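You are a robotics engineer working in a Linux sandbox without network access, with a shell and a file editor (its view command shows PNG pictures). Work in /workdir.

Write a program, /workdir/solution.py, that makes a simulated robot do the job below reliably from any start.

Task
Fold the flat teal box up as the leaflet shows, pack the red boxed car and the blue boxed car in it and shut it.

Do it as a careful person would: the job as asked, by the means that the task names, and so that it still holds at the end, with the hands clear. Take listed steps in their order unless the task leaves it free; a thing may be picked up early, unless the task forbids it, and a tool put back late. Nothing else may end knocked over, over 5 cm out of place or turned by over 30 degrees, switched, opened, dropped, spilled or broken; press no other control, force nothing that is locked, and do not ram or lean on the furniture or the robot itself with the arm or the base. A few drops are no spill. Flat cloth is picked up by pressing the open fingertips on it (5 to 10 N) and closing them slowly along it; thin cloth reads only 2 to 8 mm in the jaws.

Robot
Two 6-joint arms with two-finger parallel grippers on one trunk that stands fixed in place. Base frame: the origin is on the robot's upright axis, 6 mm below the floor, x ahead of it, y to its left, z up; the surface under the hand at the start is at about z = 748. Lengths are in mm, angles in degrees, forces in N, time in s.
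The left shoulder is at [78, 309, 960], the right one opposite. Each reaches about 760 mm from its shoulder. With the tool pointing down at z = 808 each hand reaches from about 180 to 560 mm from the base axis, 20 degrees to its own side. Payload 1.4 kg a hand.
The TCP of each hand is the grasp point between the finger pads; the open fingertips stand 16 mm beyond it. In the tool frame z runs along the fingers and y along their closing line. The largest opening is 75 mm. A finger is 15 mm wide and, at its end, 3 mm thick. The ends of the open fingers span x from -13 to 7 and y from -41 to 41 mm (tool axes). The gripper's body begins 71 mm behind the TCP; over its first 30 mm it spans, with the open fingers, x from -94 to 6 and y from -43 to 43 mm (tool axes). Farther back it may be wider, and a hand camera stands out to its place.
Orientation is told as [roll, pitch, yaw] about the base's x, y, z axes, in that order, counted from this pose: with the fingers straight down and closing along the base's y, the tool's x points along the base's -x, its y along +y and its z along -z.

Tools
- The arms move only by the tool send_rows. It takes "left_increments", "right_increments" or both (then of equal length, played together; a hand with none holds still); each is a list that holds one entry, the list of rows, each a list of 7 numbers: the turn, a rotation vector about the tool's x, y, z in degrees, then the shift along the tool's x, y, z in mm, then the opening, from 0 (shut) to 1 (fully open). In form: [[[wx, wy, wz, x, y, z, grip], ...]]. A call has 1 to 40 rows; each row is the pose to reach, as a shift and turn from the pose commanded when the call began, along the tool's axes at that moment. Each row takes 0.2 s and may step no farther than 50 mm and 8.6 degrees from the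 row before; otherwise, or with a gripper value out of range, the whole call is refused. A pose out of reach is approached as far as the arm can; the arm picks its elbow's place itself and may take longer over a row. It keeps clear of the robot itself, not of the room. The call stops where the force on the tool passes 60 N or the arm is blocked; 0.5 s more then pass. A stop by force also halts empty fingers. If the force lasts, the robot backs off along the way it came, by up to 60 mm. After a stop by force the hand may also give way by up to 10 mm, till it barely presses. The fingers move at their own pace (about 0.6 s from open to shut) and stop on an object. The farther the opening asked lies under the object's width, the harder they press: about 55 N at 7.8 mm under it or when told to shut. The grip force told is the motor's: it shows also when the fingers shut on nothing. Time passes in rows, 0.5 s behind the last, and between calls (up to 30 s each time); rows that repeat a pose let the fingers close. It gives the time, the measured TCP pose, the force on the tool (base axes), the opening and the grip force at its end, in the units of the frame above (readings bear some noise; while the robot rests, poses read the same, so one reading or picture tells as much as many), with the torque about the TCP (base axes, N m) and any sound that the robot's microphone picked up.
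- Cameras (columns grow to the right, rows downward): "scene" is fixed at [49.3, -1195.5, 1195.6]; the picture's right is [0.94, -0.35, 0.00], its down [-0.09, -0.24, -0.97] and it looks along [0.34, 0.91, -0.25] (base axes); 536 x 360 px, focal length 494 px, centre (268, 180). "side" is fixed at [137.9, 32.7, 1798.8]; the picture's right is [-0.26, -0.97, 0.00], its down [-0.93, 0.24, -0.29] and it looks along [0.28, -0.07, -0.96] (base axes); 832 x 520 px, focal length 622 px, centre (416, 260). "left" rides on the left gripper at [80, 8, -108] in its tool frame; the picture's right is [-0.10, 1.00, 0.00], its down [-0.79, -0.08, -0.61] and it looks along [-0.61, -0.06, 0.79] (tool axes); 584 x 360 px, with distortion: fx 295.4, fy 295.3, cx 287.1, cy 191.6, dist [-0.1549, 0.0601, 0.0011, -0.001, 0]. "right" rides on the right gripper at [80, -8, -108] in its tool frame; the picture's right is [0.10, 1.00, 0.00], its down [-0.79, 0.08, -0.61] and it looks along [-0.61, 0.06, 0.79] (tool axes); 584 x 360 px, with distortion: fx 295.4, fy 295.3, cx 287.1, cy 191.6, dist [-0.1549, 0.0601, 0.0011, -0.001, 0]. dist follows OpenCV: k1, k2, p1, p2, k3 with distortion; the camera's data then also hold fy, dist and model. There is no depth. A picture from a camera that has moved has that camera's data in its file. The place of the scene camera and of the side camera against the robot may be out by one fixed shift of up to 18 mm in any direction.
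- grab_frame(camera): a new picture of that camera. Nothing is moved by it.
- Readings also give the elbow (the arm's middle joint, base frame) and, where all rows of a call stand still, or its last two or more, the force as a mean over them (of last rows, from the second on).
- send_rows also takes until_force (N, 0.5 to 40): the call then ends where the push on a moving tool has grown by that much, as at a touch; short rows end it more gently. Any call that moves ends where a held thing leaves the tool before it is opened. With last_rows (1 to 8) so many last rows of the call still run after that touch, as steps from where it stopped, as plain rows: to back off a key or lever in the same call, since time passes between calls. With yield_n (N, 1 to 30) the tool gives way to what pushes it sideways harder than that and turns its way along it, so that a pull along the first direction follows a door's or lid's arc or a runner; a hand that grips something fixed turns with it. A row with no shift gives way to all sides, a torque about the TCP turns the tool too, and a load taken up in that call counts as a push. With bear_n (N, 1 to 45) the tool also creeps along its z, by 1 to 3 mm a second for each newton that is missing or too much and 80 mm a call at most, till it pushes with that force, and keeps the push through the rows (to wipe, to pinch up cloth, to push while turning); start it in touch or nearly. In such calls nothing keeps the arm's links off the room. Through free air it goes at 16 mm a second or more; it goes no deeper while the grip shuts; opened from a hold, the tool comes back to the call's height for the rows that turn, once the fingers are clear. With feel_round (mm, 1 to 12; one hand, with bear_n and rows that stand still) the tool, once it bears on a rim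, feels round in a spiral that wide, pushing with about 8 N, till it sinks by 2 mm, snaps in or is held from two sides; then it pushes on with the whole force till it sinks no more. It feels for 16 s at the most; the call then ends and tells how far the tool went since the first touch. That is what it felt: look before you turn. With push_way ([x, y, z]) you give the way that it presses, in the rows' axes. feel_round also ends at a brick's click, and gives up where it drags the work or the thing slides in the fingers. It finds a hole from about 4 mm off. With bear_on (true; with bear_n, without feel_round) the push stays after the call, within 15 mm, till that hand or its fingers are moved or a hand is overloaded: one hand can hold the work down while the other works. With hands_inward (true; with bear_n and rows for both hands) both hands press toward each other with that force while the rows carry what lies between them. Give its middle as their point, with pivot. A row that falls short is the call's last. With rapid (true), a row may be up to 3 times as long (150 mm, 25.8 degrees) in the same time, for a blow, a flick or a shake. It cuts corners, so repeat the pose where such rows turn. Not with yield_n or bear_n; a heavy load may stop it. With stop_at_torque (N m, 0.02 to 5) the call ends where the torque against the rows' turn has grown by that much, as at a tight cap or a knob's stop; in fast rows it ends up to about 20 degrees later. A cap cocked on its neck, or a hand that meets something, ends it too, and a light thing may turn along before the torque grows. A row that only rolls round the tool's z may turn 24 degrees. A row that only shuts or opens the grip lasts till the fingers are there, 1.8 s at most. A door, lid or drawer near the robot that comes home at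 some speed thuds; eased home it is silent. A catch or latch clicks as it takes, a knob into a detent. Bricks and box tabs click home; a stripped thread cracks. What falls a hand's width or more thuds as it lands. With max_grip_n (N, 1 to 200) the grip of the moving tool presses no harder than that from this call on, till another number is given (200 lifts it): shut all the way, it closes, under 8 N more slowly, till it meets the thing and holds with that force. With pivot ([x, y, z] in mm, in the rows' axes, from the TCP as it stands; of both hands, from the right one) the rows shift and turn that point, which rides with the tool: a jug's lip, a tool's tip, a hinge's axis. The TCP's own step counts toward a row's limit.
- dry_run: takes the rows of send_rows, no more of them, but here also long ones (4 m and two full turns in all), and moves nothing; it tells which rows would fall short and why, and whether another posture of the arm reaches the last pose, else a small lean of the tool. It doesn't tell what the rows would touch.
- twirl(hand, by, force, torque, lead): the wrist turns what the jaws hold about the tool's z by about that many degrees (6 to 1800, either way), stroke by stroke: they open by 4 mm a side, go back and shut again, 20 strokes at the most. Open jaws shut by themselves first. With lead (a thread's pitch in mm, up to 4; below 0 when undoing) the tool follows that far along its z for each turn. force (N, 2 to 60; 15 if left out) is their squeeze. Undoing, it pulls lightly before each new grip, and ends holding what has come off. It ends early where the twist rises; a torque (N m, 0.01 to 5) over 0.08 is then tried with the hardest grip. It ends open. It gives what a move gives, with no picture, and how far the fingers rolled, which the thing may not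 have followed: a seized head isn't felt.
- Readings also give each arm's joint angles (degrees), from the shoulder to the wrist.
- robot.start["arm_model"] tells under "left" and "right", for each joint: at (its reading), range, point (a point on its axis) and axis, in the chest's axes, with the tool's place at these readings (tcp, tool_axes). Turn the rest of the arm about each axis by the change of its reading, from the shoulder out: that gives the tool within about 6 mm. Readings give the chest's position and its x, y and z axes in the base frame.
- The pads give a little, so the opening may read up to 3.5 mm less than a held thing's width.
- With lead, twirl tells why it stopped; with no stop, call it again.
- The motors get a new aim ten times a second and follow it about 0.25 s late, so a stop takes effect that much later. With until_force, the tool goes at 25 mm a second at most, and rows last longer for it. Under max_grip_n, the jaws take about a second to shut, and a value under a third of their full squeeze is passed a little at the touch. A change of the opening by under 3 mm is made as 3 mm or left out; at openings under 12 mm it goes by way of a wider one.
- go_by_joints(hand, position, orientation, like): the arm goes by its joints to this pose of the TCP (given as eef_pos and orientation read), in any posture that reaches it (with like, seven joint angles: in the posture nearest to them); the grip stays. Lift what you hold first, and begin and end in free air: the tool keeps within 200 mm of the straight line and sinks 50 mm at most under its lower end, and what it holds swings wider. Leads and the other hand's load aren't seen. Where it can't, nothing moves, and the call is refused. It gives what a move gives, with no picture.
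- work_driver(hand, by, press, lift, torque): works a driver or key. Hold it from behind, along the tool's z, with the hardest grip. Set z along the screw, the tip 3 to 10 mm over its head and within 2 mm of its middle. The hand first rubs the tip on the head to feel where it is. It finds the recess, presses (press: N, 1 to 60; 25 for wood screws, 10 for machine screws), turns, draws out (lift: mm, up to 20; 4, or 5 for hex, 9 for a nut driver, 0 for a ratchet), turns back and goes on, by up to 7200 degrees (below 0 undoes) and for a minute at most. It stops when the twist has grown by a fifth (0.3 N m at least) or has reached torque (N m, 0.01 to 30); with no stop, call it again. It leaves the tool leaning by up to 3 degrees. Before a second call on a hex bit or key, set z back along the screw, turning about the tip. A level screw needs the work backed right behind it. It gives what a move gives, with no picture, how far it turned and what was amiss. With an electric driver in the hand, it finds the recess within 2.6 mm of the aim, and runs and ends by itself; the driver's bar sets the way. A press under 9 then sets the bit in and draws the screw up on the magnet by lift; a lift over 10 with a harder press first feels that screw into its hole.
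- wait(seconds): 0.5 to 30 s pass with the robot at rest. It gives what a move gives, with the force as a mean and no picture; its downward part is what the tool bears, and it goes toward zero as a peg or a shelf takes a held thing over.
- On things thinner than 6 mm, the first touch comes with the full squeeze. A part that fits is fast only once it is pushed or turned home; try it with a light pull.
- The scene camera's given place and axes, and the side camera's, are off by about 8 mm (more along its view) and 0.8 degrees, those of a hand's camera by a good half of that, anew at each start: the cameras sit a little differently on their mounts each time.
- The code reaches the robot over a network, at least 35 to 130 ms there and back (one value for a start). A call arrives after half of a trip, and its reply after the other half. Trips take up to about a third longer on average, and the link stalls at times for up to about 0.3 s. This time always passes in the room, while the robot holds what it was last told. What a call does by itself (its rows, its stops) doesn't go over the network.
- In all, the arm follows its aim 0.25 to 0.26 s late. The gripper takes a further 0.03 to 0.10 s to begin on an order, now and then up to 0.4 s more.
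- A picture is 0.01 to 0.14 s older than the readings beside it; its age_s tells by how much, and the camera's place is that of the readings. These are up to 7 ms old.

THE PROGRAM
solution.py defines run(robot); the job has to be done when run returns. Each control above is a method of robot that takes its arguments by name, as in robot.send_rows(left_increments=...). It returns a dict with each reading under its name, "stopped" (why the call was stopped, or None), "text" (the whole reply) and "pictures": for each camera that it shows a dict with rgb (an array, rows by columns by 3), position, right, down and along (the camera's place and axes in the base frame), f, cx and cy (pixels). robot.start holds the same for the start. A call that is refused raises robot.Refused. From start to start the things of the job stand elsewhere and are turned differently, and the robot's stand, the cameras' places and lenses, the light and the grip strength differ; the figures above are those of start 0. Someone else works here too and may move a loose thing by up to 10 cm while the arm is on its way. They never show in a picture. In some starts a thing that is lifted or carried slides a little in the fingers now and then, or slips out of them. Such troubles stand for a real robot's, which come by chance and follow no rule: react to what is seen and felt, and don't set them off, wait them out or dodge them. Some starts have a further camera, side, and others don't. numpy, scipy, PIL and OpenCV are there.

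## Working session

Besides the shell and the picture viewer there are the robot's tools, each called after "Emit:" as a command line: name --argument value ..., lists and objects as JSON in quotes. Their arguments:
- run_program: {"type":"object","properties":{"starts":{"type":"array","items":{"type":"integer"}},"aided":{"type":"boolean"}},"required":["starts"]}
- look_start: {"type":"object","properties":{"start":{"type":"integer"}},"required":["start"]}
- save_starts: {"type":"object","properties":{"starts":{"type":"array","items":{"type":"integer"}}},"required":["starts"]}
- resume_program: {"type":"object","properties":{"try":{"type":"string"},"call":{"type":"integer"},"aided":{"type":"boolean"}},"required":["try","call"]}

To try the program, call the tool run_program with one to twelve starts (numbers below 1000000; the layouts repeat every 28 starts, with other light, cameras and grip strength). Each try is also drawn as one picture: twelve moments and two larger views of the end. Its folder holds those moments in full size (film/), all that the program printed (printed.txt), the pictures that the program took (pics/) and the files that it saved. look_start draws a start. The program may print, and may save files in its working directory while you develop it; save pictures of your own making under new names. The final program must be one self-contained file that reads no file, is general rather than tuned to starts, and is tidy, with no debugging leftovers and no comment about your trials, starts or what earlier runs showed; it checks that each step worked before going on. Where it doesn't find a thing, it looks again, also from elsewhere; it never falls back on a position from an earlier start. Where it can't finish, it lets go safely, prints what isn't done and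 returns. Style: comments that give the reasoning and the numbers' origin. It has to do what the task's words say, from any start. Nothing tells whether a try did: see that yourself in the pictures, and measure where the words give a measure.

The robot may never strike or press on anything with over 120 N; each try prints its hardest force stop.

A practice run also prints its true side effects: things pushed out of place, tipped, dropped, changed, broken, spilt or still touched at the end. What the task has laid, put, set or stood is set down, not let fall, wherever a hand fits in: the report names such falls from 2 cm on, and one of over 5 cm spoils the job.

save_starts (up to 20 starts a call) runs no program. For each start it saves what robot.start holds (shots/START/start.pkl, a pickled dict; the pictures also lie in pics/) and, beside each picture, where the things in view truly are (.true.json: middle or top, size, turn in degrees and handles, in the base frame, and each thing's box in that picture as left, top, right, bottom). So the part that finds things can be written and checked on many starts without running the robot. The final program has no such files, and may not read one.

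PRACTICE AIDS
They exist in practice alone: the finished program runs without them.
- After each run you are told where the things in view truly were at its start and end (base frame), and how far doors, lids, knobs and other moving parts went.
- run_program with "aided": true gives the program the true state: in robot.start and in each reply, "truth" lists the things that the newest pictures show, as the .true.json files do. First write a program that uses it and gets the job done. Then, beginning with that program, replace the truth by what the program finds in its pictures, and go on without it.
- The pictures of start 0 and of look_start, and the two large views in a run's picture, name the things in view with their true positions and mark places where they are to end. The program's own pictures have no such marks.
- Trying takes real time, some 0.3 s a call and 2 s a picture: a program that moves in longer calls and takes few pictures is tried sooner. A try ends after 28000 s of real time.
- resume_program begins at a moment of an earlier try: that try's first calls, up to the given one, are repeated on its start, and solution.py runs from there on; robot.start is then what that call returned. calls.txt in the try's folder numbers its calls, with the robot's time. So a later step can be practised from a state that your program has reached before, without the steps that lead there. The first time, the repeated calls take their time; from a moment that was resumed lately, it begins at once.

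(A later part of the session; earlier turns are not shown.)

```bash
cd /workdir; mkdir -p v; cat > tab.py <<'E'
import pickle, json, glob, numpy as np
for s in range(28):
    d=pickle.load(open(f'shots/{s}/start.pkl','rb'))
    th={}
    for f in glob.glob(f'shots/{s}/pics/*.true.json'):
        for t in json.load(open(f))['things']:
            th[(t['name'],tuple(t.get('centre',t.get('top'))))]=t
    print(s, list(d['pictures']), 'L',d['left_eef_pos'],'R',d['right_eef_pos'])
    for (n,c),t in th.items():
        if 'teal' in n or 'car' ==n[-3:]:
            print('    ',n,c,t.get('size'),t.get('yaw'),t.get('foot_top_z'),t.get('pivot',''),t.get('handles',''),t.get('axis',''), t.get('shut_open',''))
    print('     cams', {k:np.round(v['position']).tolist() for k,v in d['pictures'].items() if k in('scene','side')})
E
python3 tab.py
```

```text
0 ['scene', 'right', 'left', 'side'] L [279.2, 438.0, 1002.1] R [241.3, -486.1, 988.3]
     flat teal box (366.0, -64.0, 747.0) [153.0, 138.0, 3.0] -62.0 [746.0, 749.0]    
     boxed car (387.0, 179.0, 760.0) [85.0, 35.0, 27.0] -87.0 [746.0, 773.0]    
     flat teal box inside (367.0, -63.0, 749.0) [126.0, 101.0] -62.0 None    
     boxed car (489.0, -230.0, 760.0) [85.0, 35.0, 27.0] -131.0 [746.0, 773.0]    
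     flat teal box right front ear (330.0, -194.0, 747.0) None None None [354.0, -182.0, 747.0] [[310.0, -200.0, 747.0]] [-0.47, 0.88, 0.0] [90.0, 0.0]
     cams {'scene': [49.0, -1196.0, 1196.0], 'side': [138.0, 33.0, 1799.0]}
1 ['scene', 'right', 'left', 'side'] L [345.2, 194.5, 949.1] R [264.8, -462.3, 984.6]
     flat teal box (365.0, 24.0, 739.0) [153.0, 138.0, 3.0] -106.0 [737.0, 740.0]    
     boxed car (324.0, 232.0, 750.0) [83.0, 35.0, 26.0] -9.0 [737.0, 764.0]    
     flat teal box inside (367.0, 23.0, 740.0) [126.0, 101.0] -106.0 None    
     boxed car (481.0, -252.0, 751.0) [83.0, 35.0, 26.0] -96.0 [737.0, 765.0]    
     flat teal box left front ear (303.0, 143.0, 739.0) None None None [329.0, 137.0, 739.0] [[280.0, 141.0, 739.0]] [0.27, 0.96, 0.0] [90.0, 0.0]
     flat teal box left side (392.0, 118.0, 739.0) None None None [386.0, 97.0, 739.0]  [0.96, -0.27, 0.0] [90.0, 0.0]
     flat teal box front wall (278.0, 49.0, 739.0) None None None [299.0, 43.0, 739.0]  [0.27, 0.96, 0.0] [90.0, 0.0]
     flat teal box wall top (254.0, 55.0, 739.0) None None None [257.0, 54.0, 739.0]  [0.27, 0.96, 0.0] [90.0, 0.0]
     flat teal box left back ear (479.0, 93.0, 739.0) None None None [455.0, 101.0, 739.0] [[494.0, 80.0, 739.0]] [-0.27, -0.96, 0.0] [90.0, 0.0]
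     flat teal box inner wall (230.0, 62.0, 739.0) None None None [251.0, 56.0, 739.0] [[218.0, 66.0, 739.0]] [0.27, 0.96, 0.0] [90.0, 0.0]
     flat teal box back wall (452.0, -1.0, 739.0) None None None [432.0, 5.0, 739.0]  [-0.27, -0.96, 0.0] [90.0, 0.0]
     cams {'scene': [132.0, 722.0, 1114.0], 'side': [200.0, -178.0, 1777.0]}
2 ['scene', 'right', 'left', 'side'] L [275.9, 284.1, 997.4] R [273.1, 5.0, 943.2]
     flat teal box (280.0, 84.0, 733.0) [153.0, 138.0, 3.0] -74.0 [732.0, 735.0]    
     boxed car (374.0, 375.0, 747.0) [86.0, 36.0, 30.0] -167.0 [732.0, 762.0]    
     flat teal box inside (282.0, 84.0, 735.0) [126.0, 101.0] -74.0 None    
     boxed car (282.0, -123.0, 747.0) [86.0, 36.0, 30.0] -169.0 [732.0, 762.0]    
     flat teal box right side (307.0, -11.0, 733.0) None None None [301.0, 10.0, 733.0]  [-0.96, -0.27, 0.0] [90.0, 0.0]
     flat teal box right front ear (218.0, -36.0, 733.0) None None None [244.0, -29.0, 733.0] [[197.0, -37.0, 733.0]] [-0.27, 0.96, 0.0] [90.0, 0.0]
     flat teal box front wall (193.0, 59.0, 733.0) None None None [214.0, 65.0, 733.0]  [-0.27, 0.96, 0.0] [90.0, 0.0]
     flat teal box wall top (169.0, 52.0, 733.0) None None None [172.0, 53.0, 733.0]  [-0.27, 0.96, 0.0] [90.0, 0.0]
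     flat teal box right back ear (394.0, 14.0, 733.0) None None None [370.0, 7.0, 733.0] [[410.0, 23.0, 733.0]] [0.27, -0.96, 0.0] [90.0, 0.0]
     flat teal box inner wall (145.0, 45.0, 733.0) None None None [166.0, 51.0, 733.0] [[133.0, 42.0, 733.0]] [-0.27, 0.96, 0.0] [90.0, 0.0]
     flat teal box back wall (368.0, 109.0, 733.0) None None None [347.0, 103.0, 733.0]  [0.27, -0.96, 0.0] [90.0, 0.0]
     flat teal box left side (253.0, 178.0, 733.0) None None None [259.0, 157.0, 733.0]  [0.96, 0.27, 0.0] [90.0, 0.0]
     flat teal box left front ear (164.0, 153.0, 733.0) None None None [190.0, 161.0, 733.0] [[146.0, 138.0, 733.0]] [-0.27, 0.96, 0.0] [90.0, 0.0]
     flat teal box left back ear (340.0, 203.0, 733.0) None None None [316.0, 197.0, 733.0] [[360.0, 199.0, 733.0]] [0.27, -0.96, 0.0] [90.0, 0.0]
     flat teal box right lid wing (476.0, 48.0, 733.0) None None None [470.0, 63.0, 733.0] [[489.0, 40.0, 733.0]] [-0.96, -0.27, 0.0] [90.0, 0.0]
     flat teal box lid (450.0, 132.0, 733.0) None None None [388.0, 115.0, 733.0]  [0.27, -0.96, 0.0] [90.0, 0.0]
     cams {'scene': [305.0, -664.0, 1127.0], 'side': [211.0, 120.0, 1722.0]}
3 ['scene', 'right', 'left', 'side'] L [316.1, 236.5, 951.5] R [268.3, -44.8, 951.6]
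     flat teal box (362.0, 52.0, 741.0) [153.0, 138.0, 3.0] -73.0 [740.0, 743.0]    
     boxed car (386.0, 266.0, 755.0) [83.0, 35.0, 30.0] -136.0 [740.0, 769.0]    
     flat teal box inside (364.0, 53.0, 743.0) [126.0, 101.0] -73.0 None    
     boxed car (335.0, -150.0, 755.0) [83.0, 35.0, 30.0] 76.0 [740.0, 769.0]    
     flat teal box right front ear (302.0, -68.0, 741.0) None None None [328.0, -61.0, 741.0] [[281.0, -70.0, 741.0]] [-0.29, 0.96, 0.0] [90.0, 0.0]
     flat teal box wall top (252.0, 19.0, 741.0) None None None [255.0, 20.0, 741.0]  [-0.29, 0.96, 0.0] [90.0, 0.0]
     flat teal box inner wall (228.0, 11.0, 741.0) None None None [249.0, 18.0, 741.0] [[216.0, 8.0, 741.0]] [-0.29, 0.96, 0.0] [90.0, 0.0]
     flat teal box front wall (275.0, 26.0, 741.0) None None None [296.0, 32.0, 741.0]  [-0.29, 0.96, 0.0] [90.0, 0.0]
     flat teal box left side (334.0, 146.0, 741.0) None None None [340.0, 126.0, 741.0]  [0.96, 0.29, 0.0] [90.0, 0.0]
     flat teal box right side (391.0, -42.0, 741.0) None None None [385.0, -21.0, 741.0]  [-0.96, -0.29, 0.0] [90.0, 0.0]
     flat teal box left back ear (420.0, 172.0, 741.0) None None None [396.0, 166.0, 741.0] [[440.0, 169.0, 741.0]] [0.29, -0.96, 0.0] [90.0, 0.0]
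     flat teal box left front ear (245.0, 119.0, 741.0) None None None [271.0, 128.0, 741.0] [[228.0, 104.0, 741.0]] [-0.29, 0.96, 0.0] [90.0, 0.0]
     flat teal box left lid wing (508.0, 189.0, 741.0) None None None [510.0, 173.0, 741.0] [[514.0, 202.0, 741.0]] [0.96, 0.29, 0.0] [90.0, 0.0]
     flat teal box back wall (449.0, 79.0, 741.0) None None None [428.0, 73.0, 741.0]  [0.29, -0.96, 0.0] [90.0, 0.0]
     cams {'scene': [308.0, 852.0, 1033.0], 'side': [142.0, 32.0, 1684.0]}
4 ['scene', 'right', 'left', 'side'] L [348.0, 189.9, 946.5] R [356.7, -491.3, 945.1]
     flat teal box (339.0, 36.0, 736.0) [153.0, 138.0, 3.0] -61.0 [735.0, 738.0]    
     boxed car (287.0, 291.0, 749.0) [91.0, 38.0, 28.0] -170.0 [735.0, 763.0]    
     flat teal box inside (340.0, 36.0, 738.0) [126.0, 101.0] -61.0 None    
     boxed car (424.0, -173.0, 749.0) [91.0, 38.0, 28.0] -78.0 [735.0, 763.0]    
     flat teal box left back ear (371.0, 165.0, 736.0) None None None [349.0, 154.0, 736.0] [[391.0, 166.0, 736.0]] [0.48, -0.88, 0.0] [90.0, 0.0]
     flat teal box left side (292.0, 122.0, 736.0) None None None [302.0, 103.0, 736.0]  [0.88, 0.48, 0.0] [90.0, 0.0]
     flat teal box left lid wing (454.0, 199.0, 736.0) None None None [459.0, 183.0, 736.0] [[457.0, 213.0, 736.0]] [0.88, 0.48, 0.0] [90.0, 0.0]
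     flat teal box back wall (419.0, 79.0, 736.0) None None None [400.0, 69.0, 736.0]  [0.48, -0.88, 0.0] [90.0, 0.0]
     flat teal box lid (494.0, 120.0, 736.0) None None None [437.0, 89.0, 736.0]  [0.48, -0.88, 0.0] [90.0, 0.0]
     flat teal box left front ear (210.0, 77.0, 736.0) None None None [234.0, 91.0, 736.0] [[196.0, 60.0, 736.0]] [-0.48, 0.88, 0.0] [90.0, 0.0]
     cams {'scene': [238.0, 790.0, 1181.0], 'side': [207.0, -404.0, 1760.0]}
5 ['scene', 'right', 'left', 'side'] L [278.2, 442.0, 952.6] R [284.4, -174.5, 1024.6]
     flat teal box (419.0, -65.0, 744.0) [153.0, 138.0, 3.0] -105.0 [743.0, 746.0]    
     boxed car (456.0, 181.0, 756.0) [93.0, 39.0, 26.0] -36.0 [743.0, 769.0]    
     flat teal box inside (420.0, -66.0, 746.0) [126.0, 101.0] -105.0 None    
     boxed car (394.0, -236.0, 756.0) [93.0, 39.0, 26.0] -73.0 [743.0, 769.0]    
     flat teal box right front ear (304.0, -137.0, 744.0) None None None [330.0, -144.0, 744.0] [[285.0, -127.0, 744.0]] [0.25, 0.97, 0.0] [90.0, 0.0]
     flat teal box right side (394.0, -160.0, 744.0) None None None [399.0, -139.0, 744.0]  [-0.97, 0.25, 0.0] [90.0, 0.0]
     flat teal box front wall (331.0, -42.0, 744.0) None None None [352.0, -48.0, 744.0]  [0.25, 0.97, 0.0] [90.0, 0.0]
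     flat teal box wall top (307.0, -36.0, 744.0) None None None [310.0, -37.0, 744.0]  [0.25, 0.97, 0.0] [90.0, 0.0]
     flat teal box inner wall (283.0, -30.0, 744.0) None None None [304.0, -35.0, 744.0] [[271.0, -26.0, 744.0]] [0.25, 0.97, 0.0] [90.0, 0.0]
     flat teal box right back ear (481.0, -183.0, 744.0) None None None [457.0, -178.0, 744.0] [[500.0, -184.0, 744.0]] [-0.25, -0.97, 0.0] [90.0, 0.0]
     cams {'scene': [6.0, -583.0, 1262.0], 'side': [333.0, 64.0, 1776.0]}
6 ['scene', 'right', 'left', 'side'] L [281.2, 438.7, 1013.5] R [243.6, -486.6, 1019.9]
     flat teal box (438.0, -33.0, 737.0) [153.0, 138.0, 3.0] -83.0 [735.0, 738.0]    
     boxed car (379.0, 178.0, 750.0) [79.0, 33.0, 29.0] -63.0 [735.0, 765.0]    
     flat teal box inside (440.0, -33.0, 738.0) [126.0, 101.0] -83.0 None    
     boxed car (303.0, -311.0, 751.0) [79.0, 33.0, 29.0] -69.0 [735.0, 766.0]    
     cams {'scene': [321.0, 855.0, 1169.0], 'side': [103.0, -104.0, 1796.0]}
7 ['scene', 'right', 'left', 'side'] L [323.5, 78.6, 942.8] R [358.1, -166.7, 942.5]
     flat teal box (393.0, -36.0, 733.0) [153.0, 138.0, 3.0] -126.0 [731.0, 734.0]    
     boxed car (394.0, 193.0, 745.0) [91.0, 38.0, 28.0] 61.0 [731.0, 759.0]    
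     flat teal box inside (395.0, -37.0, 734.0) [126.0, 101.0] -126.0 None    
     boxed car (303.0, -206.0, 745.0) [91.0, 38.0, 28.0] 164.0 [731.0, 759.0]    
     flat teal box wall top (300.0, 32.0, 733.0) None None None [303.0, 30.0, 733.0]  [0.59, 0.81, 0.0] [90.0, 0.0]
     flat teal box inner wall (280.0, 46.0, 733.0) None None None [297.0, 34.0, 733.0] [[269.0, 54.0, 733.0]] [0.59, 0.81, 0.0] [90.0, 0.0]
     flat teal box right back ear (408.0, -168.0, 733.0) None None None [388.0, -155.0, 733.0] [[426.0, -176.0, 733.0]] [-0.59, -0.81, 0.0] [90.0, 0.0]
     flat teal box front wall (320.0, 17.0, 733.0) None None None [337.0, 4.0, 733.0]  [0.59, 0.81, 0.0] [90.0, 0.0]
     flat teal box right side (335.0, -116.0, 733.0) None None None [348.0, -98.0, 733.0]  [-0.81, 0.59, 0.0] [90.0, 0.0]
     flat teal box left front ear (376.0, 98.0, 733.0) None None None [398.0, 82.0, 733.0] [[354.0, 103.0, 733.0]] [0.59, 0.81, 0.0] [90.0, 0.0]
     flat teal box left side (451.0, 43.0, 733.0) None None None [438.0, 26.0, 733.0]  [0.81, -0.59, 0.0] [90.0, 0.0]
     flat teal box back wall (467.0, -90.0, 733.0) None None None [449.0, -77.0, 733.0]  [-0.59, -0.81, 0.0] [90.0, 0.0]
     flat teal box right lid wing (486.0, -213.0, 733.0) None None None [493.0, -198.0, 733.0] [[487.0, -227.0, 733.0]] [-0.81, 0.59, 0.0] [90.0, 0.0]
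     flat teal box right front ear (261.0, -61.0, 733.0) None None None [282.0, -77.0, 733.0] [[246.0, -45.0, 733.0]] [0.59, 0.81, 0.0] [90.0, 0.0]
     flat teal box lid (536.0, -140.0, 733.0) None None None [484.0, -102.0, 733.0]  [-0.59, -0.81, 0.0] [90.0, 0.0]
     flat teal box left back ear (524.0, -10.0, 733.0) None None None [504.0, 5.0, 733.0] [[533.0, -28.0, 733.0]] [-0.59, -0.81, 0.0] [90.0, 0.0]
     cams {'scene': [195.0, 750.0, 1164.0], 'side': [264.0, -53.0, 1714.0]}
8 ['scene', 'right', 'left', 'side'] L [282.5, 176.6, 1021.2] R [273.2, -446.5, 981.4]
     flat teal box (438.0, 54.0, 739.0) [153.0, 138.0, 3.0] -74.0 [738.0, 741.0]    
     boxed car (377.0, 239.0, 753.0) [80.0, 34.0, 30.0] 134.0 [738.0, 767.0]    
     flat teal box inside (440.0, 55.0, 741.0) [126.0, 101.0] -74.0 None    
     boxed car (518.0, -223.0, 753.0) [80.0, 34.0, 30.0] -34.0 [738.0, 767.0]    
     flat teal box left front ear (322.0, 123.0, 739.0) None None None [348.0, 131.0, 739.0] [[304.0, 108.0, 739.0]] [-0.28, 0.96, 0.0] [90.0, 0.0]
     flat teal box left side (411.0, 148.0, 739.0) None None None [417.0, 128.0, 739.0]  [0.96, 0.28, 0.0] [90.0, 0.0]
     flat teal box wall top (327.0, 22.0, 739.0) None None None [331.0, 23.0, 739.0]  [-0.28, 0.96, 0.0] [90.0, 0.0]
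     flat teal box inner wall (304.0, 15.0, 739.0) None None None [324.0, 21.0, 739.0] [[291.0, 12.0, 739.0]] [-0.28, 0.96, 0.0] [90.0, 0.0]
     flat teal box front wall (351.0, 29.0, 739.0) None None None [372.0, 35.0, 739.0]  [-0.28, 0.96, 0.0] [90.0, 0.0]
     flat teal box left back ear (498.0, 173.0, 739.0) None None None [474.0, 167.0, 739.0] [[518.0, 170.0, 739.0]] [0.28, -0.96, 0.0] [90.0, 0.0]
     flat teal box right front ear (376.0, -66.0, 739.0) None None None [403.0, -59.0, 739.0] [[355.0, -67.0, 739.0]] [-0.28, 0.96, 0.0] [90.0, 0.0]
     flat teal box back wall (526.0, 79.0, 739.0) None None None [505.0, 73.0, 739.0]  [0.28, -0.96, 0.0] [90.0, 0.0]
     cams {'scene': [308.0, 730.0, 1212.0], 'side': [333.0, -205.0, 1790.0]}
9 ['scene', 'right', 'left', 'side'] L [342.2, 200.2, 974.9] R [271.5, -448.8, 1012.8]
     flat teal box (420.0, 21.0, 739.0) [153.0, 138.0, 3.0] -75.0 [738.0, 741.0]    
     boxed car (446.0, 237.0, 752.0) [81.0, 34.0, 27.0] 171.0 [738.0, 765.0]    
     flat teal box inside (421.0, 22.0, 741.0) [126.0, 101.0] -75.0 None    
     boxed car (377.0, -180.0, 752.0) [81.0, 34.0, 27.0] 25.0 [738.0, 765.0]    
     flat teal box left side (394.0, 116.0, 739.0) None None None [400.0, 95.0, 739.0]  [0.97, 0.26, 0.0] [90.0, 0.0]
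     flat teal box left front ear (305.0, 92.0, 739.0) None None None [331.0, 100.0, 739.0] [[287.0, 78.0, 739.0]] [-0.26, 0.97, 0.0] [90.0, 0.0]
     flat teal box left back ear (481.0, 139.0, 739.0) None None None [458.0, 134.0, 739.0] [[501.0, 136.0, 739.0]] [0.26, -0.97, 0.0] [90.0, 0.0]
     flat teal box front wall (332.0, -2.0, 739.0) None None None [353.0, 4.0, 739.0]  [-0.26, 0.97, 0.0] [90.0, 0.0]
     flat teal box wall top (308.0, -9.0, 739.0) None None None [312.0, -8.0, 739.0]  [-0.26, 0.97, 0.0] [90.0, 0.0]
     flat teal box inner wall (284.0, -15.0, 739.0) None None None [305.0, -9.0, 739.0] [[272.0, -18.0, 739.0]] [-0.26, 0.97, 0.0] [90.0, 0.0]
     flat teal box back wall (508.0, 45.0, 739.0) None None None [487.0, 39.0, 739.0]  [0.26, -0.97, 0.0] [90.0, 0.0]
     flat teal box left lid wing (570.0, 153.0, 739.0) None None None [571.0, 137.0, 739.0] [[576.0, 166.0, 739.0]] [0.97, 0.26, 0.0] [90.0, 0.0]
     cams {'scene': [260.0, -877.0, 1176.0], 'side': [106.0, -186.0, 1692.0]}
10 ['scene', 'right', 'left', 'side'] L [344.0, 194.6, 943.3] R [279.4, -435.0, 988.0]
     flat teal box (437.0, 51.0, 733.0) [153.0, 138.0, 3.0] -69.0 [732.0, 735.0]    
     boxed car (372.0, 260.0, 747.0) [89.0, 37.0, 30.0] 45.0 [732.0, 762.0]    
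     flat teal box inside (438.0, 51.0, 735.0) [126.0, 101.0] -69.0 None    
     boxed car (398.0, -154.0, 747.0) [89.0, 37.0, 30.0] -94.0 [732.0, 762.0]    
     flat teal box left side (402.0, 142.0, 733.0) None None None [410.0, 122.0, 733.0]  [0.94, 0.35, 0.0] [90.0, 0.0]
     flat teal box left front ear (315.0, 110.0, 733.0) None None None [340.0, 120.0, 733.0] [[299.0, 94.0, 733.0]] [-0.35, 0.94, 0.0] [90.0, 0.0]
     flat teal box left back ear (486.0, 174.0, 733.0) None None None [463.0, 166.0, 733.0] [[506.0, 172.0, 733.0]] [0.35, -0.94, 0.0] [90.0, 0.0]
     flat teal box front wall (352.0, 19.0, 733.0) None None None [372.0, 26.0, 733.0]  [-0.35, 0.94, 0.0] [90.0, 0.0]
< truncated lines 140-245 >
...0.0, -1.0, 0.0] [90.0, 0.0]
     cams {'scene': [121.0, -773.0, 1197.0], 'side': [40.0, 80.0, 1687.0]}
19 ['scene', 'right', 'left', 'side'] L [379.2, 271.6, 951.6] R [272.6, -10.3, 973.7]
     flat teal box (308.0, 77.0, 742.0) [153.0, 138.0, 3.0] -86.0 [741.0, 744.0]    
     boxed car (415.0, 380.0, 756.0) [93.0, 39.0, 30.0] 46.0 [741.0, 771.0]    
     flat teal box inside (310.0, 77.0, 744.0) [126.0, 101.0] -86.0 None    
     boxed car (313.0, -111.0, 756.0) [93.0, 39.0, 30.0] 173.0 [741.0, 771.0]    
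     flat teal box left back ear (392.0, 181.0, 742.0) None None None [367.0, 180.0, 742.0] [[410.0, 174.0, 742.0]] [0.07, -1.0, 0.0] [90.0, 0.0]
     flat teal box right side (315.0, -21.0, 742.0) None None None [314.0, 1.0, 742.0]  [-1.0, -0.07, 0.0] [90.0, 0.0]
     flat teal box right front ear (223.0, -27.0, 742.0) None None None [250.0, -26.0, 742.0] [[202.0, -24.0, 742.0]] [-0.07, 1.0, 0.0] [90.0, 0.0]
     flat teal box left side (302.0, 175.0, 742.0) None None None [303.0, 154.0, 742.0]  [1.0, 0.07, 0.0] [90.0, 0.0]
     flat teal box front wall (218.0, 71.0, 742.0) None None None [240.0, 73.0, 742.0]  [-0.07, 1.0, 0.0] [90.0, 0.0]
     flat teal box left lid wing (481.0, 177.0, 742.0) None None None [479.0, 161.0, 742.0] [[490.0, 189.0, 742.0]] [1.0, 0.07, 0.0] [90.0, 0.0]
     flat teal box wall top (193.0, 69.0, 742.0) None None None [197.0, 70.0, 742.0]  [-0.07, 1.0, 0.0] [90.0, 0.0]
     flat teal box right back ear (405.0, -14.0, 742.0) None None None [381.0, -17.0, 742.0] [[423.0, -9.0, 742.0]] [0.07, -1.0, 0.0] [90.0, 0.0]
     flat teal box inner wall (169.0, 68.0, 742.0) None None None [190.0, 69.0, 742.0] [[156.0, 67.0, 742.0]] [-0.07, 1.0, 0.0] [90.0, 0.0]
     flat teal box back wall (399.0, 84.0, 742.0) None None None [377.0, 82.0, 742.0]  [0.07, -1.0, 0.0] [90.0, 0.0]
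     flat teal box left front ear (209.0, 169.0, 742.0) None None None [236.0, 171.0, 742.0] [[189.0, 158.0, 742.0]] [-0.07, 1.0, 0.0] [90.0, 0.0]
     cams {'scene': [209.0, -663.0, 1101.0], 'side': [95.0, 37.0, 1706.0]}
20 ['scene', 'right', 'left', 'side'] L [259.0, 465.4, 1003.5] R [296.0, -155.0, 1023.7]
     flat teal box (401.0, -14.0, 742.0) [153.0, 138.0, 3.0] -98.0 [741.0, 744.0]    
     boxed car (461.0, 234.0, 756.0) [89.0, 37.0, 30.0] 92.0 [741.0, 771.0]    
     flat teal box inside (403.0, -14.0, 744.0) [126.0, 101.0] -98.0 None    
     boxed car (426.0, -188.0, 756.0) [89.0, 37.0, 30.0] 161.0 [741.0, 771.0]    
     flat teal box right front ear (296.0, -99.0, 742.0) None None None [323.0, -103.0, 742.0] [[276.0, -92.0, 742.0]] [0.14, 0.99, 0.0] [90.0, 0.0]
     flat teal box right side (388.0, -112.0, 742.0) None None None [391.0, -90.0, 742.0]  [-0.99, 0.14, 0.0] [90.0, 0.0]
     flat teal box front wall (311.0, -2.0, 742.0) None None None [333.0, -5.0, 742.0]  [0.14, 0.99, 0.0] [90.0, 0.0]
     flat teal box wall top (287.0, 2.0, 742.0) None None None [290.0, 1.0, 742.0]  [0.14, 0.99, 0.0] [90.0, 0.0]
     flat teal box inner wall (262.0, 5.0, 742.0) None None None [283.0, 2.0, 742.0] [[249.0, 7.0, 742.0]] [0.14, 0.99, 0.0] [90.0, 0.0]
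     flat teal box right back ear (477.0, -124.0, 742.0) None None None [453.0, -121.0, 742.0] [[495.0, -122.0, 742.0]] [-0.14, -0.99, 0.0] [90.0, 0.0]
     cams {'scene': [28.0, 1177.0, 1209.0], 'side': [316.0, 114.0, 1739.0]}
21 ['scene', 'right', 'left', 'side'] L [345.8, 194.3, 974.0] R [355.4, -489.0, 949.3]
     flat teal box (359.0, 41.0, 740.0) [153.0, 138.0, 3.0] -57.0 [738.0, 741.0]    
     boxed car (333.0, 281.0, 752.0) [82.0, 34.0, 28.0] -123.0 [738.0, 766.0]    
     flat teal box inside (360.0, 42.0, 741.0) [126.0, 101.0] -57.0 None    
     boxed car (581.0, -139.0, 752.0) [82.0, 34.0, 28.0] -36.0 [738.0, 766.0]    
     flat teal box left back ear (381.0, 172.0, 740.0) None None None [360.0, 159.0, 740.0] [[401.0, 174.0, 740.0]] [0.54, -0.84, 0.0] [90.0, 0.0]
     flat teal box left side (305.0, 123.0, 740.0) None None None [317.0, 105.0, 740.0]  [0.84, 0.54, 0.0] [90.0, 0.0]
     flat teal box left lid wing (461.0, 212.0, 740.0) None None None [468.0, 197.0, 740.0] [[463.0, 226.0, 740.0]] [0.84, 0.54, 0.0] [90.0, 0.0]
     flat teal box back wall (435.0, 90.0, 740.0) None None None [417.0, 78.0, 740.0]  [0.54, -0.84, 0.0] [90.0, 0.0]
     flat teal box left front ear (228.0, 73.0, 740.0) None None None [250.0, 88.0, 740.0] [[215.0, 54.0, 740.0]] [-0.54, 0.84, 0.0] [90.0, 0.0]
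     flat teal box lid (507.0, 137.0, 740.0) None None None [453.0, 102.0, 740.0]  [0.54, -0.84, 0.0] [90.0, 0.0]
     flat teal box front wall (283.0, -9.0, 740.0) None None None [301.0, 3.0, 740.0]  [-0.54, 0.84, 0.0] [90.0, 0.0]
     cams {'scene': [304.0, 824.0, 1043.0], 'side': [182.0, -181.0, 1802.0]}
22 ['scene', 'right', 'left', 'side'] L [272.3, 30.8, 990.3] R [292.8, -262.4, 1009.4]
     flat teal box (336.0, -84.0, 751.0) [153.0, 138.0, 3.0] -87.0 [750.0, 753.0]    
     boxed car (271.0, 186.0, 763.0) [81.0, 34.0, 26.0] -84.0 [750.0, 776.0]    
     flat teal box inside (338.0, -84.0, 753.0) [126.0, 101.0] -87.0 None    
     boxed car (258.0, -304.0, 763.0) [81.0, 34.0, 26.0] 173.0 [750.0, 776.0]    
     flat teal box left front ear (238.0, 8.0, 751.0) None None None [265.0, 10.0, 751.0] [[217.0, -2.0, 751.0]] [-0.06, 1.0, 0.0] [90.0, 0.0]
     flat teal box left side (330.0, 14.0, 751.0) None None None [331.0, -8.0, 751.0]  [1.0, 0.06, 0.0] [90.0, 0.0]
     flat teal box front wall (245.0, -90.0, 751.0) None None None [267.0, -88.0, 751.0]  [-0.06, 1.0, 0.0] [90.0, 0.0]
     flat teal box wall top (220.0, -91.0, 751.0) None None None [224.0, -91.0, 751.0]  [-0.06, 1.0, 0.0] [90.0, 0.0]
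     flat teal box right front ear (249.0, -188.0, 751.0) None None None [276.0, -187.0, 751.0] [[228.0, -185.0, 751.0]] [-0.06, 1.0, 0.0] [90.0, 0.0]
     flat teal box right side (342.0, -182.0, 751.0) None None None [340.0, -161.0, 751.0]  [-1.0, -0.06, 0.0] [90.0, 0.0]
     flat teal box inner wall (196.0, -93.0, 751.0) None None None [217.0, -91.0, 751.0] [[183.0, -93.0, 751.0]] [-0.06, 1.0, 0.0] [90.0, 0.0]
     flat teal box left back ear (420.0, 19.0, 751.0) None None None [396.0, 18.0, 751.0] [[439.0, 11.0, 751.0]] [0.06, -1.0, 0.0] [90.0, 0.0]
     flat teal box right back ear (432.0, -177.0, 751.0) None None None [407.0, -179.0, 751.0] [[449.0, -171.0, 751.0]] [0.06, -1.0, 0.0] [90.0, 0.0]
     flat teal box back wall (427.0, -79.0, 751.0) None None None [405.0, -80.0, 751.0]  [0.06, -1.0, 0.0] [90.0, 0.0]
     cams {'scene': [325.0, 736.0, 1222.0], 'side': [70.0, -128.0, 1722.0]}
23 ['scene', 'right', 'left', 'side'] L [339.6, 204.7, 948.5] R [278.5, -442.1, 993.9]
     flat teal box (390.0, 33.0, 739.0) [153.0, 138.0, 3.0] -60.0 [737.0, 740.0]    
     boxed car (359.0, 291.0, 751.0) [93.0, 39.0, 27.0] -158.0 [737.0, 765.0]    
     flat teal box inside (391.0, 34.0, 740.0) [126.0, 101.0] -60.0 None    
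     boxed car (378.0, -188.0, 751.0) [93.0, 39.0, 27.0] -164.0 [737.0, 765.0]    
     flat teal box left side (341.0, 119.0, 739.0) None None None [352.0, 100.0, 739.0]  [0.87, 0.5, 0.0] [90.0, 0.0]
     flat teal box left back ear (420.0, 163.0, 739.0) None None None [398.0, 152.0, 739.0] [[440.0, 164.0, 739.0]] [0.5, -0.87, 0.0] [90.0, 0.0]
     flat teal box left front ear (261.0, 72.0, 739.0) None None None [284.0, 87.0, 739.0] [[247.0, 54.0, 739.0]] [-0.5, 0.87, 0.0] [90.0, 0.0]
     flat teal box left lid wing (502.0, 199.0, 739.0) None None None [507.0, 183.0, 739.0] [[505.0, 213.0, 739.0]] [0.87, 0.5, 0.0] [90.0, 0.0]
     flat teal box back wall (469.0, 78.0, 739.0) None None None [450.0, 68.0, 739.0]  [0.5, -0.87, 0.0] [90.0, 0.0]
     flat teal box lid (543.0, 121.0, 739.0) None None None [487.0, 89.0, 739.0]  [0.5, -0.87, 0.0] [90.0, 0.0]
     flat teal box front wall (311.0, -12.0, 739.0) None None None [330.0, -1.0, 739.0]  [-0.5, 0.87, 0.0] [90.0, 0.0]
     flat teal box wall top (290.0, -24.0, 739.0) None None None [293.0, -22.0, 739.0]  [-0.5, 0.87, 0.0] [90.0, 0.0]
     cams {'scene': [212.0, 728.0, 1251.0], 'side': [227.0, -47.0, 1767.0]}
24 ['scene', 'right', 'left', 'side'] L [264.2, 65.6, 1002.7] R [355.7, -228.1, 952.6]
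     flat teal box (347.0, -73.0, 743.0) [153.0, 138.0, 3.0] -107.0 [741.0, 744.0]    
     boxed car (331.0, 243.0, 756.0) [92.0, 38.0, 27.0] 18.0 [741.0, 771.0]    
     flat teal box inside (348.0, -73.0, 744.0) [126.0, 101.0] -107.0 None    
     boxed car (345.0, -285.0, 755.0) [92.0, 38.0, 27.0] -118.0 [741.0, 769.0]    
     flat teal box right back ear (404.0, -193.0, 743.0) None None None [380.0, -187.0, 743.0] [[422.0, -194.0, 743.0]] [-0.29, -0.96, 0.0] [90.0, 0.0]
     flat teal box right side (318.0, -167.0, 743.0) None None None [324.0, -146.0, 743.0]  [-0.96, 0.29, 0.0] [90.0, 0.0]
     flat teal box right lid wing (492.0, -210.0, 743.0) None None None [494.0, -193.0, 743.0] [[498.0, -223.0, 743.0]] [-0.96, 0.29, 0.0] [90.0, 0.0]
     flat teal box back wall (433.0, -99.0, 743.0) None None None [413.0, -93.0, 743.0]  [-0.29, -0.96, 0.0] [90.0, 0.0]
     flat teal box left front ear (287.0, 48.0, 743.0) None None None [313.0, 41.0, 743.0] [[264.0, 46.0, 743.0]] [0.29, 0.96, 0.0] [90.0, 0.0]
     flat teal box right front ear (229.0, -139.0, 743.0) None None None [255.0, -148.0, 743.0] [[210.0, -129.0, 743.0]] [0.29, 0.96, 0.0] [90.0, 0.0]
     flat teal box wall top (236.0, -39.0, 743.0) None None None [239.0, -40.0, 743.0]  [0.29, 0.96, 0.0] [90.0, 0.0]
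     flat teal box inner wall (213.0, -32.0, 743.0) None None None [233.0, -38.0, 743.0] [[200.0, -28.0, 743.0]] [0.29, 0.96, 0.0] [90.0, 0.0]
     flat teal box front wall (260.0, -46.0, 743.0) None None None [281.0, -53.0, 743.0]  [0.29, 0.96, 0.0] [90.0, 0.0]
     flat teal box lid (515.0, -125.0, 743.0) None None None [454.0, -106.0, 743.0]  [-0.29, -0.96, 0.0] [90.0, 0.0]
     flat teal box left side (375.0, 21.0, 743.0) None None None [369.0, 0.0, 743.0]  [0.96, -0.29, 0.0] [90.0, 0.0]
     cams {'scene': [61.0, 721.0, 1094.0], 'side': [64.0, -114.0, 1685.0]}
25 ['scene', 'right', 'left', 'side'] L [324.2, 302.6, 1030.9] R [272.7, -19.6, 947.4]
     flat teal box (298.0, 83.0, 738.0) [153.0, 138.0, 3.0] -102.0 [737.0, 740.0]    
     boxed car (300.0, 368.0, 750.0) [87.0, 36.0, 26.0] -48.0 [737.0, 763.0]    
     flat teal box inside (300.0, 82.0, 740.0) [126.0, 101.0] -102.0 None    
     boxed car (362.0, -146.0, 750.0) [87.0, 36.0, 26.0] 77.0 [737.0, 763.0]    
     flat teal box right side (278.0, -13.0, 738.0) None None None [283.0, 8.0, 738.0]  [-0.98, 0.2, 0.0] [90.0, 0.0]
     flat teal box right front ear (187.0, 6.0, 738.0) None None None [214.0, -1.0, 738.0] [[168.0, 14.0, 738.0]] [0.2, 0.98, 0.0] [90.0, 0.0]
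     flat teal box right back ear (367.0, -32.0, 738.0) None None None [342.0, -27.0, 738.0] [[385.0, -31.0, 738.0]] [-0.2, -0.98, 0.0] [90.0, 0.0]
     flat teal box front wall (209.0, 101.0, 738.0) None None None [231.0, 97.0, 738.0]  [0.2, 0.98, 0.0] [90.0, 0.0]
     flat teal box back wall (387.0, 64.0, 738.0) None None None [366.0, 69.0, 738.0]  [-0.2, -0.98, 0.0] [90.0, 0.0]
     flat teal box wall top (185.0, 106.0, 738.0) None None None [189.0, 105.0, 738.0]  [0.2, 0.98, 0.0] [90.0, 0.0]
     flat teal box inner wall (161.0, 111.0, 738.0) None None None [182.0, 107.0, 738.0] [[148.0, 114.0, 738.0]] [0.2, 0.98, 0.0] [90.0, 0.0]
     flat teal box right lid wing (456.0, -40.0, 738.0) None None None [456.0, -24.0, 738.0] [[463.0, -53.0, 738.0]] [-0.98, 0.2, 0.0] [90.0, 0.0]
     flat teal box left side (318.0, 179.0, 738.0) None None None [314.0, 158.0, 738.0]  [0.98, -0.2, 0.0] [90.0, 0.0]
     flat teal box lid (471.0, 47.0, 738.0) None None None [408.0, 60.0, 738.0]  [-0.2, -0.98, 0.0] [90.0, 0.0]
     flat teal box left front ear (227.0, 197.0, 738.0) None None None [254.0, 193.0, 738.0] [[205.0, 193.0, 738.0]] [0.2, 0.98, 0.0] [90.0, 0.0]
     flat teal box left back ear (406.0, 160.0, 738.0) None None None [383.0, 166.0, 738.0] [[422.0, 148.0, 738.0]] [-0.2, -0.98, 0.0] [90.0, 0.0]
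     cams {'scene': [94.0, -617.0, 1140.0], 'side': [230.0, 140.0, 1706.0]}
26 ['scene', 'right', 'left', 'side'] L [265.9, 70.0, 992.3] R [313.6, -539.0, 956.1]
     flat teal box (357.0, -22.0, 745.0) [153.0, 138.0, 3.0] -62.0 [744.0, 747.0]    
     boxed car (457.0, 216.0, 760.0) [91.0, 38.0, 30.0] -52.0 [744.0, 776.0]    
     flat teal box inside (359.0, -21.0, 747.0) [126.0, 101.0] -62.0 None    
     boxed car (463.0, -257.0, 759.0) [91.0, 38.0, 30.0] -145.0 [744.0, 774.0]    
     flat teal box left side (310.0, 64.0, 745.0) None None None [321.0, 45.0, 745.0]  [0.88, 0.48, 0.0] [90.0, 0.0]
     flat teal box left front ear (229.0, 20.0, 745.0) None None None [252.0, 34.0, 745.0] [[215.0, 2.0, 745.0]] [-0.48, 0.88, 0.0] [90.0, 0.0]
     flat teal box left back ear (390.0, 107.0, 745.0) None None None [368.0, 96.0, 745.0] [[410.0, 108.0, 745.0]] [0.48, -0.88, 0.0] [90.0, 0.0]
     flat teal box front wall (277.0, -65.0, 745.0) None None None [296.0, -55.0, 745.0]  [-0.48, 0.88, 0.0] [90.0, 0.0]
     flat teal box wall top (255.0, -77.0, 745.0) None None None [258.0, -75.0, 745.0]  [-0.48, 0.88, 0.0] [90.0, 0.0]
     flat teal box inner wall (234.0, -89.0, 745.0) None None None [252.0, -79.0, 745.0] [[222.0, -95.0, 745.0]] [-0.48, 0.88, 0.0] [90.0, 0.0]
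     flat teal box back wall (437.0, 21.0, 745.0) None None None [418.0, 11.0, 745.0]  [0.48, -0.88, 0.0] [90.0, 0.0]
     flat teal box left lid wing (473.0, 140.0, 745.0) None None None [478.0, 125.0, 745.0] [[476.0, 155.0, 745.0]] [0.88, 0.48, 0.0] [90.0, 0.0]
     cams {'scene': [310.0, 661.0, 1213.0], 'side': [312.0, -337.0, 1740.0]}
27 ['scene', 'right', 'left', 'side'] L [314.7, 537.3, 955.1] R [321.1, -93.1, 954.9]
     flat teal box (352.0, 36.0, 745.0) [153.0, 138.0, 3.0] -109.0 [743.0, 746.0]    
     boxed car (465.0, 217.0, 758.0) [82.0, 34.0, 30.0] -138.0 [743.0, 773.0]    
     flat teal box inside (353.0, 35.0, 746.0) [126.0, 101.0] -109.0 None    
     boxed car (365.0, -216.0, 758.0) [82.0, 34.0, 30.0] 68.0 [743.0, 773.0]    
     flat teal box right side (319.0, -57.0, 745.0) None None None [326.0, -36.0, 745.0]  [-0.94, 0.33, 0.0] [90.0, 0.0]
     flat teal box right back ear (404.0, -86.0, 745.0) None None None [381.0, -79.0, 745.0] [[423.0, -88.0, 745.0]] [-0.33, -0.94, 0.0] [90.0, 0.0]
     flat teal box right front ear (232.0, -26.0, 745.0) None None None [257.0, -36.0, 745.0] [[213.0, -15.0, 745.0]] [0.33, 0.94, 0.0] [90.0, 0.0]
     flat teal box back wall (437.0, 6.0, 745.0) None None None [417.0, 13.0, 745.0]  [-0.33, -0.94, 0.0] [90.0, 0.0]
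     flat teal box front wall (266.0, 66.0, 745.0) None None None [287.0, 59.0, 745.0]  [0.33, 0.94, 0.0] [90.0, 0.0]
     flat teal box right lid wing (492.0, -106.0, 745.0) None None None [494.0, -90.0, 745.0] [[497.0, -120.0, 745.0]] [-0.94, 0.33, 0.0] [90.0, 0.0]
     cams {'scene': [45.0, 893.0, 1183.0], 'side': [64.0, 180.0, 1723.0]}
```

```bash
cd /workdir; python3 -c "
import pickle, numpy as np, cv2
for cam,W,H,n in (('side',624,390,3),('scene',536,360,3)):
  ims=[]
  for s in range(28):
    d=pickle.load(open(f'shots/{s}/start.pkl','rb'))
    if cam in d['pictures']:
      im=cv2.resize(d['pictures'][cam]['rgb'][:,:,::-1],(W,H),interpolation=cv2.INTER_AREA).copy()
      cv2.putText(im,str(s),(5,25),0,0.9,(0,0,255),2); ims.append(im)
  for k in range(0,len(ims),9):
    g=ims[k:k+9]; g+= [g[0]*0]*(9-len(g))
    cv2.imwrite(f'v/{cam}{k//9}.png',np.vstack([np.hstack(g[i:i+3]) for i in (0,3,6)]))
"; ls v
```

```text
scene0.png
scene1.png
scene2.png
scene3.png
side0.png
side1.png
side2.png
side3.png
```

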